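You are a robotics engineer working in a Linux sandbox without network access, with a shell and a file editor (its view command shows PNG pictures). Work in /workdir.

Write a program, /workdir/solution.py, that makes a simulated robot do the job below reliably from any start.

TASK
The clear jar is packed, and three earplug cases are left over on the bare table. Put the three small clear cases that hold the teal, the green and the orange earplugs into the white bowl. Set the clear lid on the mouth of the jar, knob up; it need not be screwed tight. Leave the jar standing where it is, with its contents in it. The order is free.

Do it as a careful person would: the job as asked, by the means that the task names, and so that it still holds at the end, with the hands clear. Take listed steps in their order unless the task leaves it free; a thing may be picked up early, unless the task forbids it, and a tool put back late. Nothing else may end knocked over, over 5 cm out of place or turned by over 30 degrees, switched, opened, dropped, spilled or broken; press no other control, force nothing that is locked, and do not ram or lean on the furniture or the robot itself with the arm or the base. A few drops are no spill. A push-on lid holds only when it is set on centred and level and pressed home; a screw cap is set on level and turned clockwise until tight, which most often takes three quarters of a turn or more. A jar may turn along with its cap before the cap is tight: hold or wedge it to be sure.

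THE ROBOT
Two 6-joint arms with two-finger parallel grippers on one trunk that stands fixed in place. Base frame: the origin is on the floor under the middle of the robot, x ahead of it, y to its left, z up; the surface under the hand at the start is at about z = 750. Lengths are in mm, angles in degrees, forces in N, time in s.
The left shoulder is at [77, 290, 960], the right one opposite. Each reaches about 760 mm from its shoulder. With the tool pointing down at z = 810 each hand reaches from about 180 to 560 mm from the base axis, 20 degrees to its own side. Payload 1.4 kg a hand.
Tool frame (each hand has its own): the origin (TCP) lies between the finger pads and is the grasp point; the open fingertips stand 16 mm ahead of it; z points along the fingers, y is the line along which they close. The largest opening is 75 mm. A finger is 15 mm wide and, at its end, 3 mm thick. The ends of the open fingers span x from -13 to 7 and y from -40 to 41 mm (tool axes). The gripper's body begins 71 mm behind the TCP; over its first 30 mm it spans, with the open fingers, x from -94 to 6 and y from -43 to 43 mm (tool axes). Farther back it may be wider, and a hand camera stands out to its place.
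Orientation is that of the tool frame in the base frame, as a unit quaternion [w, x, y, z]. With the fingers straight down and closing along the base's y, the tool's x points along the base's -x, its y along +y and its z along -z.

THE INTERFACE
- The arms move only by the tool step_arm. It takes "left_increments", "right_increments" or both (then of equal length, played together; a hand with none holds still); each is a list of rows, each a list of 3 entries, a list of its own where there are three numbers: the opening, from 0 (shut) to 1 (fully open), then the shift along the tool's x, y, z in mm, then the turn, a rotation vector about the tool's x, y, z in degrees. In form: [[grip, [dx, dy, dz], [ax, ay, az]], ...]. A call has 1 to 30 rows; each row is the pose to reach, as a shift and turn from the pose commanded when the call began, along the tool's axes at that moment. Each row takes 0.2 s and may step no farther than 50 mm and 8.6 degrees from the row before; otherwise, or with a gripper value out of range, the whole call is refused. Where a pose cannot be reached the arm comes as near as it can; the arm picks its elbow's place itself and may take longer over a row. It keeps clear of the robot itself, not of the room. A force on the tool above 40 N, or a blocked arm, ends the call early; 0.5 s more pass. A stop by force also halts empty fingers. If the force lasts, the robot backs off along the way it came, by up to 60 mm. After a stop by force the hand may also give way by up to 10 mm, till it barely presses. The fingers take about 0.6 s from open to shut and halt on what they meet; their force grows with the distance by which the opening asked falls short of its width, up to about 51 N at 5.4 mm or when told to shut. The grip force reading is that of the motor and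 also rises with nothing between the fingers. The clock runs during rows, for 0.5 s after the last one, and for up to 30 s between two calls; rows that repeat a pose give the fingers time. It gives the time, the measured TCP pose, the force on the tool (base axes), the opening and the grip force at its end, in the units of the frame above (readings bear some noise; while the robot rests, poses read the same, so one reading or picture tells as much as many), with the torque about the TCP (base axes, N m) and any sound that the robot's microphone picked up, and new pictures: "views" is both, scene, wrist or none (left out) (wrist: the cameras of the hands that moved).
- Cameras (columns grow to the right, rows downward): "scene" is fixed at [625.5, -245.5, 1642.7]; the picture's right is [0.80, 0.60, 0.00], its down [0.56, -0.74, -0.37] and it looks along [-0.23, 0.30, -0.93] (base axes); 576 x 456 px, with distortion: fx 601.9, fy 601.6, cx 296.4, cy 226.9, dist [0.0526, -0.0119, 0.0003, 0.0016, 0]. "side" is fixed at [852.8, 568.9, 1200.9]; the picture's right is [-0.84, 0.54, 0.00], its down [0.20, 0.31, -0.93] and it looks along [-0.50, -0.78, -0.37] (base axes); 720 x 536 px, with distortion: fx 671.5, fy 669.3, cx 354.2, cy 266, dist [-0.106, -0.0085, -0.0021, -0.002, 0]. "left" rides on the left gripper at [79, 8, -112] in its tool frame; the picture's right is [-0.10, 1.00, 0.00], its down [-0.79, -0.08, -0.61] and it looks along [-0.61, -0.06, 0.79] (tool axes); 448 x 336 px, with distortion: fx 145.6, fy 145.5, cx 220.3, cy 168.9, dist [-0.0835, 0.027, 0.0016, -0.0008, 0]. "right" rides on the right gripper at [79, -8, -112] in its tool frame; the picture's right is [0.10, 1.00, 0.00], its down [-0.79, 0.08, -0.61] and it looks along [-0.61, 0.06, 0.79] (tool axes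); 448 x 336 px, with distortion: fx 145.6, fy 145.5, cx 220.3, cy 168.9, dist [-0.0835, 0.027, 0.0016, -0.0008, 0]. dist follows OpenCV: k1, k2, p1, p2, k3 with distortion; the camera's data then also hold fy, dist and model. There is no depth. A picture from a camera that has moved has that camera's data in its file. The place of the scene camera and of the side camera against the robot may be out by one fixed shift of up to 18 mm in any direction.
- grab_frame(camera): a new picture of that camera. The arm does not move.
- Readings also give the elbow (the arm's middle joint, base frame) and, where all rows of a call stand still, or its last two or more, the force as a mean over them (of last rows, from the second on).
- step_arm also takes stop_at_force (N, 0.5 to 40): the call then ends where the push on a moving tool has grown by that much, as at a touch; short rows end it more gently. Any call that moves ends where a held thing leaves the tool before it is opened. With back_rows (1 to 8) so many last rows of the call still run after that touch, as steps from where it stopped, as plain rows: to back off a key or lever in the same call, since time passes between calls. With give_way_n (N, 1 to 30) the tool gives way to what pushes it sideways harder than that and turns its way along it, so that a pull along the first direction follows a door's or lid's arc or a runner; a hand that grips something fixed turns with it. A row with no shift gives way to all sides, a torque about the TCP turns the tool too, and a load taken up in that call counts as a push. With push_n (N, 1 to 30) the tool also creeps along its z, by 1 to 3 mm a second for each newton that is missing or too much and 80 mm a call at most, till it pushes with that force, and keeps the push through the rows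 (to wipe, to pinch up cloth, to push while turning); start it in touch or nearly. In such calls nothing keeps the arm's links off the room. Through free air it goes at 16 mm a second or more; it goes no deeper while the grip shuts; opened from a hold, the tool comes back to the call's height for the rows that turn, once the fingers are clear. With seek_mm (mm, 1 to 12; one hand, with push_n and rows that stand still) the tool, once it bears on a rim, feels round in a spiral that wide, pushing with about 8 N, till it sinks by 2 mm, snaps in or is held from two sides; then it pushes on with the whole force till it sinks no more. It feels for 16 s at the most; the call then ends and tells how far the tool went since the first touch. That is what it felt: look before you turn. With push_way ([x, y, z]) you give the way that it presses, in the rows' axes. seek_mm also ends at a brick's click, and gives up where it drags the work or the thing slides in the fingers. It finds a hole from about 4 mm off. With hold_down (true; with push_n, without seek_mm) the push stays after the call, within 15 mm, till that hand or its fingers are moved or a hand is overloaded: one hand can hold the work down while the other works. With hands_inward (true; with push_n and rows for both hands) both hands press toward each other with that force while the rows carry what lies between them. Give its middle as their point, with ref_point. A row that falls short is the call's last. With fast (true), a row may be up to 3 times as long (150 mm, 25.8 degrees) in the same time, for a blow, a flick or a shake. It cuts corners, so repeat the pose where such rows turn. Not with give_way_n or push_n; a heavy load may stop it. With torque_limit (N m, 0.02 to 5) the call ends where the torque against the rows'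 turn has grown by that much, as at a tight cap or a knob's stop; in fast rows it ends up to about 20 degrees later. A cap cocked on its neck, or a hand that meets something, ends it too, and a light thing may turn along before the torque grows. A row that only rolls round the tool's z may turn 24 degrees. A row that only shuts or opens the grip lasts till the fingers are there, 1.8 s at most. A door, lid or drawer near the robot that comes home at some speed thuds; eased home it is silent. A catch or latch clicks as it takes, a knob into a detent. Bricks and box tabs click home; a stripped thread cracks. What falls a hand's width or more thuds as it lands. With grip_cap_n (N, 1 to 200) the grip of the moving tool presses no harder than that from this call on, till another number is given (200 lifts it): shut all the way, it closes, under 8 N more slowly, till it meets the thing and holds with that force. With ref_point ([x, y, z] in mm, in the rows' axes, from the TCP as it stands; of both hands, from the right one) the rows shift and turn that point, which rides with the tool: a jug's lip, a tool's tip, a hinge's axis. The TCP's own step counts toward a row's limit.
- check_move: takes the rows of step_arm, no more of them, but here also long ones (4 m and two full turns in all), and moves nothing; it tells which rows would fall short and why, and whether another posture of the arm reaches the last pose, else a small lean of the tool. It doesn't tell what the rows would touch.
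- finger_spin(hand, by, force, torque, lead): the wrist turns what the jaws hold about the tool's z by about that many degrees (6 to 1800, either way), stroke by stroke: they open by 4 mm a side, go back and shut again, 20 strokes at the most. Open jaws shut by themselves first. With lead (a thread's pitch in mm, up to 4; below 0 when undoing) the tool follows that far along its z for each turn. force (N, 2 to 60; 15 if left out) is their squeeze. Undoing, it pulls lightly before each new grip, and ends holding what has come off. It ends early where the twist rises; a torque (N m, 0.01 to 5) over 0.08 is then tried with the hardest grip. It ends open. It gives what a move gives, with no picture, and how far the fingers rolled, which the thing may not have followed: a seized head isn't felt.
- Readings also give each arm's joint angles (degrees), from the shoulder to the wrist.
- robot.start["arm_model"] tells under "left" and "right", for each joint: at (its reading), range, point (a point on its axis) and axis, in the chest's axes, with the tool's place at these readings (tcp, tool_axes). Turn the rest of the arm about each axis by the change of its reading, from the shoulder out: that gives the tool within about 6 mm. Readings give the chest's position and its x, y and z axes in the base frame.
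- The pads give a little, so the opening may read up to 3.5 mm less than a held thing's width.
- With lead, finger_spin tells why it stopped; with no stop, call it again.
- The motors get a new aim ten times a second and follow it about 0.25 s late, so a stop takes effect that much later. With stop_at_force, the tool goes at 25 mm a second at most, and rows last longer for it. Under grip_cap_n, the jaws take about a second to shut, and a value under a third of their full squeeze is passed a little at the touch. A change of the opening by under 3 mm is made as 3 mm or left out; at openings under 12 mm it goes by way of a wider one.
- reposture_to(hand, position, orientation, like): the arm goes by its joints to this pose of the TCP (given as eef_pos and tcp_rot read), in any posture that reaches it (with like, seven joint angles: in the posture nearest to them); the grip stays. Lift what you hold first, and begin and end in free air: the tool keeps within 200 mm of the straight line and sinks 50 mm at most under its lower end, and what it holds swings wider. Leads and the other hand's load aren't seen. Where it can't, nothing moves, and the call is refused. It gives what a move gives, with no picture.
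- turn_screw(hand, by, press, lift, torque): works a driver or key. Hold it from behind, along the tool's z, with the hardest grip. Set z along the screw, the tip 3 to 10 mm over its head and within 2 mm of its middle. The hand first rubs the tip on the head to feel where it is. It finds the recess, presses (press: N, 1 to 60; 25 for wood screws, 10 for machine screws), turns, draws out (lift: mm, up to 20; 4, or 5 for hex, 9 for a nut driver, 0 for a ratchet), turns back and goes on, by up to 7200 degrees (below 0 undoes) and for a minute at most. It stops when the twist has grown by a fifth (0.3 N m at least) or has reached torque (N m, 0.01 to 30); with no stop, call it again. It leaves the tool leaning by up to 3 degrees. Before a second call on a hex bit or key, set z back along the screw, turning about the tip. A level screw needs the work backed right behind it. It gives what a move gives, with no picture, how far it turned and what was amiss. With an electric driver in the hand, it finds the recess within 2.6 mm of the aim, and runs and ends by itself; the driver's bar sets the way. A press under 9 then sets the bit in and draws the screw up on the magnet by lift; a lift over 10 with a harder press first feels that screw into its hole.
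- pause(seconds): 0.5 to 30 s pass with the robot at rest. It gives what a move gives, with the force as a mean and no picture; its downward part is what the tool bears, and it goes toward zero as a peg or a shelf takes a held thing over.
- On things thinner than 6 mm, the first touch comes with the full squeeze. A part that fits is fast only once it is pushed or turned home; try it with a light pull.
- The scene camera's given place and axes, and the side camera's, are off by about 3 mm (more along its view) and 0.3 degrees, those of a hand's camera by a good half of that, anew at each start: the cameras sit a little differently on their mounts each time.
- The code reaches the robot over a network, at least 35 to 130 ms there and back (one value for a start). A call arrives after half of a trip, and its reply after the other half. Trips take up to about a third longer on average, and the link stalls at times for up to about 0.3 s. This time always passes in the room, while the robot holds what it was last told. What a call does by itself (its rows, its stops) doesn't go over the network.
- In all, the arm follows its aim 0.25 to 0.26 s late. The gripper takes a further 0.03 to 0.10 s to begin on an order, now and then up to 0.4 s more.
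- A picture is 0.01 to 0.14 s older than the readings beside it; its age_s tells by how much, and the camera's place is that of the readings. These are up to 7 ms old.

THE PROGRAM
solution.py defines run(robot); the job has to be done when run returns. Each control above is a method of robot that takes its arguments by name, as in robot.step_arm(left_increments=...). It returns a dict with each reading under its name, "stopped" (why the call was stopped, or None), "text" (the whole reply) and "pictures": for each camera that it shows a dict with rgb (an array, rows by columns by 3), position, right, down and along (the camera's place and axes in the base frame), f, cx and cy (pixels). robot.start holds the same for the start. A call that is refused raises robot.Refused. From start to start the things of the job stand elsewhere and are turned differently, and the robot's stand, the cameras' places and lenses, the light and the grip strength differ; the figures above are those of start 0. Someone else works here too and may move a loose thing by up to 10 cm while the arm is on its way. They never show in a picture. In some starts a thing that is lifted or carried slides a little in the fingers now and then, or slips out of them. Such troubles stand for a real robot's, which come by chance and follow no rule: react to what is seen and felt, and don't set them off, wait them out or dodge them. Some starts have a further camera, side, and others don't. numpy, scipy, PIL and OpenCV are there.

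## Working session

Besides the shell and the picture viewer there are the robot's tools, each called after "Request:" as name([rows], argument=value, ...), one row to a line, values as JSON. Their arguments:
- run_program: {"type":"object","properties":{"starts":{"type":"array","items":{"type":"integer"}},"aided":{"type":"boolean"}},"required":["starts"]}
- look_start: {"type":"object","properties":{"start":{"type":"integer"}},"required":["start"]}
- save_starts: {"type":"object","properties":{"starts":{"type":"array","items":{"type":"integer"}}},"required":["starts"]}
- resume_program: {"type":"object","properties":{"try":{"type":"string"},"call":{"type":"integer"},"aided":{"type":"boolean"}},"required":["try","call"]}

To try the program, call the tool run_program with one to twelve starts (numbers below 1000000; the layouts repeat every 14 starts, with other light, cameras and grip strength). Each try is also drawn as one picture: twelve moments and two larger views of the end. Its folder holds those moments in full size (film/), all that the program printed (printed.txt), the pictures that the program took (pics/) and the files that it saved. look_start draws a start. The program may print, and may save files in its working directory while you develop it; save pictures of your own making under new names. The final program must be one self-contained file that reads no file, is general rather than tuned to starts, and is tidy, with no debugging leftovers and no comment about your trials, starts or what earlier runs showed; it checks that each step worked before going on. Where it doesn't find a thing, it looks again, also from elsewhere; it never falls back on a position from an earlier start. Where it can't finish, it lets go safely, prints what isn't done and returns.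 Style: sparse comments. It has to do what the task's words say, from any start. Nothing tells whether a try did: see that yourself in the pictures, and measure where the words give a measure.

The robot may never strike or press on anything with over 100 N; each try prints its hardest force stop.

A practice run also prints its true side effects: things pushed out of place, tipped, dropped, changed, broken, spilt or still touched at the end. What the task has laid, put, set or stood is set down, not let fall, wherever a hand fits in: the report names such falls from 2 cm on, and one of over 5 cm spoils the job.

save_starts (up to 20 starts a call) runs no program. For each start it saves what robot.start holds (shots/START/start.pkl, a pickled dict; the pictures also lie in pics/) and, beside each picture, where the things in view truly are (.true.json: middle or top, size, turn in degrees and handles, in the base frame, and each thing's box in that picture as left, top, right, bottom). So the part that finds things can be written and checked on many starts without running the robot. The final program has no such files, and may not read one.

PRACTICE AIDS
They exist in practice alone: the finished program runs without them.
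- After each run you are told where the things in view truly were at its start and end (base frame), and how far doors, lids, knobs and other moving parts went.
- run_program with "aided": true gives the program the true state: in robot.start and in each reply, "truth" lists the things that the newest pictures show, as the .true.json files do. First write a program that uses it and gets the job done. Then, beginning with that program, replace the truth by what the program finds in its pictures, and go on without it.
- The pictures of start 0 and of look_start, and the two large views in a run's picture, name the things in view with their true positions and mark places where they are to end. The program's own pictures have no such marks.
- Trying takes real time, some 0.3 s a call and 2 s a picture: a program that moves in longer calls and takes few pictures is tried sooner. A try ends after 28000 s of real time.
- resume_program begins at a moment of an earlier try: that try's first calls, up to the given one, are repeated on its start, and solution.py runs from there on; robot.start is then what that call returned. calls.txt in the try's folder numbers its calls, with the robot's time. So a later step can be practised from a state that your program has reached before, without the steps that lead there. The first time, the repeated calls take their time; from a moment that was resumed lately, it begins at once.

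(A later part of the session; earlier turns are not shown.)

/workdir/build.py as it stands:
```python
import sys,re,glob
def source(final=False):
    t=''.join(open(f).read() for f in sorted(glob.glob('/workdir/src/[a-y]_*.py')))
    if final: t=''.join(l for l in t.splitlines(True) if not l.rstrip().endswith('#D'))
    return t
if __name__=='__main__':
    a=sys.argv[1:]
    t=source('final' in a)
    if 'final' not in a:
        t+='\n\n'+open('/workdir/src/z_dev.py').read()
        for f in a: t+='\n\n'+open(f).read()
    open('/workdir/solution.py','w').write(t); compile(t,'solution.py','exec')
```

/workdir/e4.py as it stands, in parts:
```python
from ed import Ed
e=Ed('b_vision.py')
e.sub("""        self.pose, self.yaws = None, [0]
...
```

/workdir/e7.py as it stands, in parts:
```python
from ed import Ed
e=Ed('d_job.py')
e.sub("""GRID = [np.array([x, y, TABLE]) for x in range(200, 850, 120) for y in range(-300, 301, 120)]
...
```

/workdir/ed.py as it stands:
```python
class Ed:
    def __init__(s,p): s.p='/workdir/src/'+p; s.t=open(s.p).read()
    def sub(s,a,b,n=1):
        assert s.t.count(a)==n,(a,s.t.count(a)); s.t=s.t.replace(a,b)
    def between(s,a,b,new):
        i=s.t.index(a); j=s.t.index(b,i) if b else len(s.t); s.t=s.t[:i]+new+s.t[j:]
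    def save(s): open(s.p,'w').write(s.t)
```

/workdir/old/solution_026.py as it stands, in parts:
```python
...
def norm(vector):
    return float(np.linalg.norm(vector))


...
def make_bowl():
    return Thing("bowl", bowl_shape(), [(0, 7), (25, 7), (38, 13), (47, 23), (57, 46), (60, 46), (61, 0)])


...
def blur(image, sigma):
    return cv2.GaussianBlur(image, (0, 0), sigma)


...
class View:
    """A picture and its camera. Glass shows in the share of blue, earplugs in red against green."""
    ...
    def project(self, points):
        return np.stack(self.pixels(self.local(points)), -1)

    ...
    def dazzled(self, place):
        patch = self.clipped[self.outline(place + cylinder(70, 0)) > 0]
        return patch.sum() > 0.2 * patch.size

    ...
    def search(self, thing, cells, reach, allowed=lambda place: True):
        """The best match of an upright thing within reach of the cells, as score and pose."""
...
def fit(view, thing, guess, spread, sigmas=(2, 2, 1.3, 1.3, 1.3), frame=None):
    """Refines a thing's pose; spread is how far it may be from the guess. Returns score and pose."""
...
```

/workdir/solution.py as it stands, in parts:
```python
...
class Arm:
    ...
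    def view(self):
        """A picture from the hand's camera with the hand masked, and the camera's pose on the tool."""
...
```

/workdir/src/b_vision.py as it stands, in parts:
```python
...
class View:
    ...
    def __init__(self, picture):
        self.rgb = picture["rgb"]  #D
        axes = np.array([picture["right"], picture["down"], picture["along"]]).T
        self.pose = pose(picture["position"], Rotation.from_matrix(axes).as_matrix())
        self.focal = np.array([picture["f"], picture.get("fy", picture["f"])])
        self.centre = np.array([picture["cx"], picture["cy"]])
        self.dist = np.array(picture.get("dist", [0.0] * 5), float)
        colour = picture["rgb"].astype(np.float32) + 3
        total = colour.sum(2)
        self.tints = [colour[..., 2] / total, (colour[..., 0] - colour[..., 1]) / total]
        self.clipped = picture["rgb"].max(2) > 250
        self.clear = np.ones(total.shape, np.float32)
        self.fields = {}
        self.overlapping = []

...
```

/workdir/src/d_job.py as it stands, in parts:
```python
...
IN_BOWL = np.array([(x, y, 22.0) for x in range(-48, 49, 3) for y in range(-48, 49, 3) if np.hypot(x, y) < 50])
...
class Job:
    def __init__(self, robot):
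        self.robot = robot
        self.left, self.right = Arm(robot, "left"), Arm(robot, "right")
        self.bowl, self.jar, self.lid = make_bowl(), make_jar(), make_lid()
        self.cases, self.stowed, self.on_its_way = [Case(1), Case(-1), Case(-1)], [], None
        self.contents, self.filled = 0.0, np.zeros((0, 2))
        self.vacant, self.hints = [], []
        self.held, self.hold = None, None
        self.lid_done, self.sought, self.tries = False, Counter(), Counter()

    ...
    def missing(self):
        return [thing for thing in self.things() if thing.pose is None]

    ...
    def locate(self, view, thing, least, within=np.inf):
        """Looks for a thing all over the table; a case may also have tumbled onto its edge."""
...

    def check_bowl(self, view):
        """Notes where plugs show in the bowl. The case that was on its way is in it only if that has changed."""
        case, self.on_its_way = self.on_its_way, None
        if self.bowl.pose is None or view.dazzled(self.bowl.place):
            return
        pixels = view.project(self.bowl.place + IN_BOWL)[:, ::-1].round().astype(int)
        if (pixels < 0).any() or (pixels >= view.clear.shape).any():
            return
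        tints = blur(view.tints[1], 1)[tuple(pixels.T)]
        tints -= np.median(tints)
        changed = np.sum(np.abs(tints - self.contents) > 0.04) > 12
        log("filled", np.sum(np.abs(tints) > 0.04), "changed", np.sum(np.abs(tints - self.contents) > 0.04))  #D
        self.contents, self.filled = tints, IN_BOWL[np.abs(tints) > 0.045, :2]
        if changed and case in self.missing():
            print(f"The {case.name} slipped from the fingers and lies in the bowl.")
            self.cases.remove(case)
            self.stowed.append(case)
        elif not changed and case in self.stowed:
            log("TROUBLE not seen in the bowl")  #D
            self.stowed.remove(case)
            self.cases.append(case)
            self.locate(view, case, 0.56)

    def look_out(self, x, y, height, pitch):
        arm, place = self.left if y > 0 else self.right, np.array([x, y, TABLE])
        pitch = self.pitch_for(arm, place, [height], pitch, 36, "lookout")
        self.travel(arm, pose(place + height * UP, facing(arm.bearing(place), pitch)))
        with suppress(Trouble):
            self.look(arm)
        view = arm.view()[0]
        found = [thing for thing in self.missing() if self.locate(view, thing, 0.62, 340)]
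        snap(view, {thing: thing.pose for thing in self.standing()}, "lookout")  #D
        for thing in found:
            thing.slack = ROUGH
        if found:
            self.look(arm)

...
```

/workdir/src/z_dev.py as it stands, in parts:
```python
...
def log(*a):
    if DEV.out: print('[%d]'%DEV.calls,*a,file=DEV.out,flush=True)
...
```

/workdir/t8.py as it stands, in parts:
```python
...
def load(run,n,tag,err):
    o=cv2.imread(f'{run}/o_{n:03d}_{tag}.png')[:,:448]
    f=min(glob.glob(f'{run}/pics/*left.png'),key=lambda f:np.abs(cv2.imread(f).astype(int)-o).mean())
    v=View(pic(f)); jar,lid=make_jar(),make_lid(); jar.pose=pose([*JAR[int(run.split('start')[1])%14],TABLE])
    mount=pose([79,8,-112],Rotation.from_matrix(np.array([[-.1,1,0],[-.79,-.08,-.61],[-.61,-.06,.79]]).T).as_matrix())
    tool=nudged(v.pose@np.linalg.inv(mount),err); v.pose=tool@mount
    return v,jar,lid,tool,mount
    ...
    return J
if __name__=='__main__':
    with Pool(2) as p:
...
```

View /workdir/v/bw581344.png

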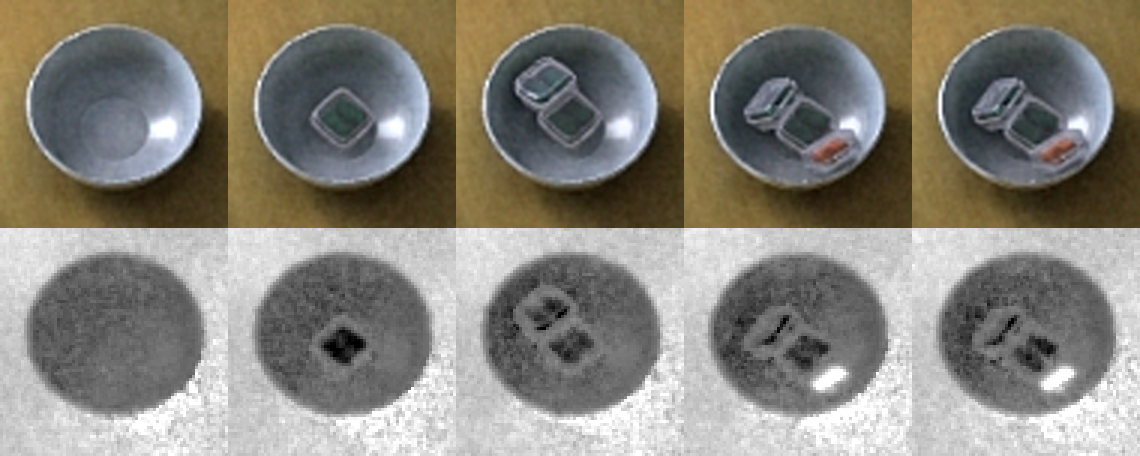

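```bash
cd /workdir && cat > /tmp/bw2.py <<'EOF'
import sys, json, glob, pickle, numpy as np, cv2
from PIL import Image
from multiprocessing import Pool
import importlib.util
sp=importlib.util.spec_from_file_location('s','/workdir/old/solution_026.py'); S=importlib.util.module_from_spec(sp); sp.loader.exec_module(S)
def one(d):
    bowl=S.make_bowl(); out=[]
    for f in sorted(glob.glob(d+'/pics/*_scene.png'))[1:]:
        j=json.load(open(f[:-4]+'.json')); j=j.get('camera',j); j['rgb']=np.array(Image.open(f).convert('RGB'))
        v=S.View(j)
        steps=np.linspace(-300,300,6)
        g=v.search(bowl,[np.array([500+x,y,750.]) for x in steps for y in steps],88)[1]
        sc,fr=S.fit(v,bowl,g,S.FLAT)
        P=v.project(fr[:3,3]+S.IN_BOWL)
        px=P[:,::-1].round().astype(int)
        t=S.blur(v.tints[1],1)[tuple(px.T)]; t-=np.median(t)
        L=np.log(j['rgb'].astype(np.float32).sum(2)+9)
        H=(S.blur(L,1)-S.blur(L,4))[tuple(px.T)]
        l=S.blur(L,1)[tuple(px.T)]; l-=np.median(l)
        out.append((f,sc,fr[:3,3],t,l,H,v.dazzled(fr[:3,3])))
    return d,out
if __name__=='__main__':
    ds=sorted(glob.glob('/workdir/runs/02[24567]_*'))
    R=Pool(6).map(one,ds); pickle.dump(R,open('/tmp/bw.pkl','wb'))
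    for d,o in R:
        s=''
        for a,b in zip(o,o[1:]):
            s+=' | %3d %3d %3d f%3d%s'%((abs(a[3]-b[3])>.04).sum(),(abs(a[4]-b[4])>.15).sum(),(abs(a[5]-b[5])>.1).sum(),(abs(b[3])>.045).sum(),'D' if b[6] else 'm' if np.linalg.norm(a[2]-b[2])>10 else ' ')
        print(d[14:].replace('start','').ljust(10),s)
EOF
time python /tmp/bw2.py
```

```text
022_300     |  50 671 173 f 47  |  58 346 245 f103  |  85 218 215 f173  |   0   2   2 f169 
022_301     |  57 173 120 f 55  |  76 221 183 f103  | 119 237 233 f150  |   0   3   3 f150 
022_302     |   0  35  26 f  0m |  42 198 185 f 42  |  46 184 126 f 81  |  94 208 187 f132  |   0   1   1 f131  |   0   3   5 f129 
022_303     |  57 282 169 f 56  |  54 178 107 f101  | 105 249 222 f131  |   0   8  17 f127 
022_304     |  37 190 196 f 37  |  48 229 163 f 77  | 118 257 243 f146  |   0   4   6 f150 
022_305     |  36 221 224 f 35  |  54 235 235 f 80  | 123 383 374 f115  |   0   3   4 f115 
022_306     |  28 179 188 f 23  |  46 239 245 f 52  | 115 301 240 f 92  |   0   1   4 f 95 
022_307     |  46 241 212 f 46  |   0   4   4 f 44  |  50 230 144 f 76  |  93 324 171 f134  |   0   3   4 f133 
022_308     |  50 294 186 f 49  |  52 191 107 f 94  | 112 248 238 f149  |   0   2   4 f149 
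022_309     |  41 222 236 f 39  |  45 167 135 f 73  |  69 333 271 f 81  |   0   1   1 f 77 
022_310     |  59 176 142 f 56  |  48 175 164 f 40  | 114 306 294 f 91m |   0   3   4 f 88 
022_311     |  44 212 210 f 43  |  52 207 165 f 83  |  72 225 158 f144  |   1   3   4 f148  |   0   2   9 f143 
024_300     |  44 526 194 f 43  |  59 223 151 f 94  | 111 182 154 f125  |   0   1   1 f127 
024_312     |  46 184 188 f 40  |  52 224 193 f 76  |  89 298 217 f120  |   0   2   3 f124 
024_313     |   0   0   1 f  0  |  41 461 210 f 43  |  57 247 203 f 90  |   0   0   0 f 93  |   0   9  10 f 92  |   1  10  11 f 95  | 112 291 254 f120 
024_314     |  52 234 215 f 56  |  54 252 226 f 94  |  97 187 189 f138  |   0   0   0 f136 
024_315     |  50 464 134 f 45  |  73 367 172 f 95  |  69 262 204 f136  |   0   0   0 f136 
024_316     |  37 231 187 f 34  |  57 180 101 f 84  | 108 279 269 f122  |   0   0   1 f122  |   0   1   2 f122 
024_317     |  45 205 175 f 43  |  55 204 141 f 83  |  99 281 287 f128  |   0   0   2 f126 
024_318     |  57 316 148 f 52  |  63 276  83 f107  | 107 208 171 f137  |   0   0   1 f142 
024_319     |  49 534 197 f 49  |  44 300 153 f 85  |  95 156 131 f136  |   0   0   0 f140 
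024_320     |  32 171 173 f 25  |  51 192 196 f 57  | 108 270 252 f131  |   0   1   1 f131 
024_321     |  57 495 131 f 54  |  53 195  82 f101  | 111 257 260 f137  |   0   1   1 f136 
024_322     |  55 214 187 f 54  |  53 210 135 f 99  |  92 226 169 f130  |   0   0   0 f128 
025_19      |  62 460 136 f 57  |  62 196 127 f115  | 106 213 202 f150  |   0   1   2 f154 
025_313     |  47 441 216 f 49  |  39 215 186 f 78  | 201 351 345 f140  |   0   5  11 f143 
025_316     |  40 168 173 f 42  |  66 234 199 f 71  | 121 196 197 f 99  |   1   1   2 f 99 
025_5       |  36 215 216 f 35  |  52 240 228 f 76  |  54 202 178 f113  |   0   0   0 f116 
026_323     |  50 463 196 f 50  |  90 269 254 f 98  | 114 242 222 f149  |   0   2   4 f151 
026_324     |  32 176 183 f 20  |  68 269 273 f 49  |  88 342 283 f104  |   0   1   2 f 98 
026_325     |  51 194 202 f 49  |  45 180 113 f 84  | 162 356 307 f140  |   0   0   2 f146 
026_326     |  53 217 197 f 52  |  43 231 209 f 80  |  96 321 187 f132  |   0   2  12 f127 
026_327     |  46 223 209 f 43  |  84 262 249 f 94  |  99 255 253 f136  |   0   2   6 f137 
026_328     |  53 198 156 f 54  |  59 193 101 f108  |  95 206 169 f136  |   0   1   1 f135 
026_329     |  45 542 226 f 44  |  58 247 173 f 95  | 142 364 358 f144  |   0   0   3 f141 
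026_330     |  52 270 180 f 55  |  79 234 200 f103  | 100 202 183 f148  |   0   6   9 f146 
026_331     |  43 164 172 f 43  |  54 229 142 f 92  | 109 300 269 f127  |   0   5   5 f125 
026_332     |  44 217 207 f 38  |  39 158 128 f 69  |  92 237 170 f 92  |   0   1   2 f 96 
026_333     |  55 208 231 f 53  |  56 179 128 f104  | 106 189 198 f147  |   0   1   1 f145 
026_334     |  43 178 180 f 44  |  49 200 116 f 86  | 125 262 270 f124  |   0   0   0 f124 
027_137340  |  50 200 142 f 55  |  65 308 152 f105  | 110 275 223 f172  |   0   1   2 f166 
027_15338   |  47 217 213 f 47  |  51 242 225 f 87  | 119 223 211 f 88  |   0   3   7 f 89 
027_248341  |  45 196 183 f 47  |  50 231 168 f 87  | 108 222 255 f126  |   0   2   8 f125 
027_26339   |  52 500 183 f 53  |  65 214 125 f108  | 126 319 260 f127  |   0   0   0 f129 
027_335     |  38 192 167 f 37  |  76 208 187 f 95  | 134 446 398 f143  |   0   0   0 f142 
027_336     |  45 203 189 f 46  |  53 192 126 f 91  | 102 223 191 f121  |   2   3   8 f122 
027_359342  |  31 230 211 f 27  |  53 239 250 f 49  |  77 269 199 f120  |   0   4  10 f114 
027_4337    |  58 452 179 f 56  |  59 286 175 f108  | 111 185 163 f150  |   1   3   7 f151 
027_470343  |  44 215 185 f 43  |  45 229 160 f 79  |  81 228 157 f136  |   0   3   6 f131 
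027_581344  |  42 362 143 f 41  |   4 262 143 f  9  |  90 381 401 f 59  |   0   5   7 f 64 
027_692345  |  57 291 226 f 59  |  63 211 136 f107  | 141 300 291 f189  |   0   0   0 f190 
027_803346  |  39 541 187 f 37  |  50 200 106 f 82  |  52 186 170 f124  |   0   1   2 f124 
real	1m40.767s
user	3m17.167s
sys	0m1.194s
```

```bash
cd /workdir && cat > /tmp/p.py <<'EOF'
import sys; sys.path.insert(0,'/workdir')
from ed import Ed
e=Ed('b_vision.py')
e.sub('''        self.clipped = picture["rgb"].max(2) > 250
''','''        self.light, self.clipped = np.log(total), picture["rgb"].max(2) > 250
''')
e.save()
e=Ed('d_job.py')
e.between('''    def check_bowl(self, view):''','''    def look_out(''','''    def check_bowl(self, view):
        """Notes the plugs and edges in the bowl. The case that was on its way is in it only if those have changed."""
        case, self.on_its_way = self.on_its_way, None
        if self.bowl.pose is None or view.dazzled(self.bowl.place):
            return
        pixels = view.project(self.bowl.place + IN_BOWL)[:, ::-1].round().astype(int)
        if (pixels < 0).any() or (pixels >= view.clear.shape).any():
            return
        tints = blur(view.tints[1], 1)[tuple(pixels.T)]
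        tints -= np.median(tints)
        edges = (blur(view.light, 1) - blur(view.light, 4))[tuple(pixels.T)]
        before, self.contents = self.contents, (tints, edges)
        changed = np.sum(np.abs(tints - before[0]) > 0.04) > 12 or np.sum(np.abs(edges - before[1]) > 0.1) > 50
        log("filled", np.sum(np.abs(tints) > 0.045), "changed", np.sum(np.abs(tints - before[0]) > 0.04), np.sum(np.abs(edges - before[1]) > 0.1))  #D
        if changed and case in self.missing():
            print(f"The {case.name} slipped from the fingers and lies in the bowl.")
            self.cases.remove(case)
            self.stowed.append(case)
        elif not changed and case in self.stowed:
            log("TROUBLE not seen in the bowl")  #D
            self.stowed.remove(case)
            self.cases.append(case)
            self.locate(view, case, 0.56)
        plugs = IN_BOWL[np.abs(tints) > 0.045, :2]
        self.filled = plugs if len(plugs) >= 18 * len(self.stowed) else np.vstack([self.filled, plugs])

''')
e.sub("self.contents, self.filled = 0.0, np.zeros((0, 2))","self.contents, self.filled = (0.0, 0.0), np.zeros((0, 2))")
e.save()
EOF
python /tmp/p.py && python build.py final && awk 'length>120' solution.py | wc -l; grep -nE "\b(log|snap|tell|versus|lid_truth|truth)\b|#D|open\(" solution.py; diff old/solution_026.py solution.py
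```

```text
0
205:        self.light, self.clipped = np.log(total), picture["rgb"].max(2) > 250
205c205
<         self.clipped = picture["rgb"].max(2) > 250
---
>         self.light, self.clipped = np.log(total), picture["rgb"].max(2) > 250
608c608
<         self.contents, self.filled = 0.0, np.zeros((0, 2))
---
>         self.contents, self.filled = (0.0, 0.0), np.zeros((0, 2))
692c692
<         """Notes where plugs show in the bowl. The case that was on its way is in it only if that has changed."""
---
>         """Notes the plugs and edges in the bowl. The case that was on its way is in it only if those have changed."""
701,702c701,703
<         changed = np.sum(np.abs(tints - self.contents) > 0.04) > 12
<         self.contents, self.filled = tints, IN_BOWL[np.abs(tints) > 0.045, :2]
---
>         edges = (blur(view.light, 1) - blur(view.light, 4))[tuple(pixels.T)]
>         before, self.contents = self.contents, (tints, edges)
>         changed = np.sum(np.abs(tints - before[0]) > 0.04) > 12 or np.sum(np.abs(edges - before[1]) > 0.1) > 50
710a712,713
>         plugs = IN_BOWL[np.abs(tints) > 0.045, :2]
>         self.filled = plugs if len(plugs) >= 18 * len(self.stowed) else np.vstack([self.filled, plugs])
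```

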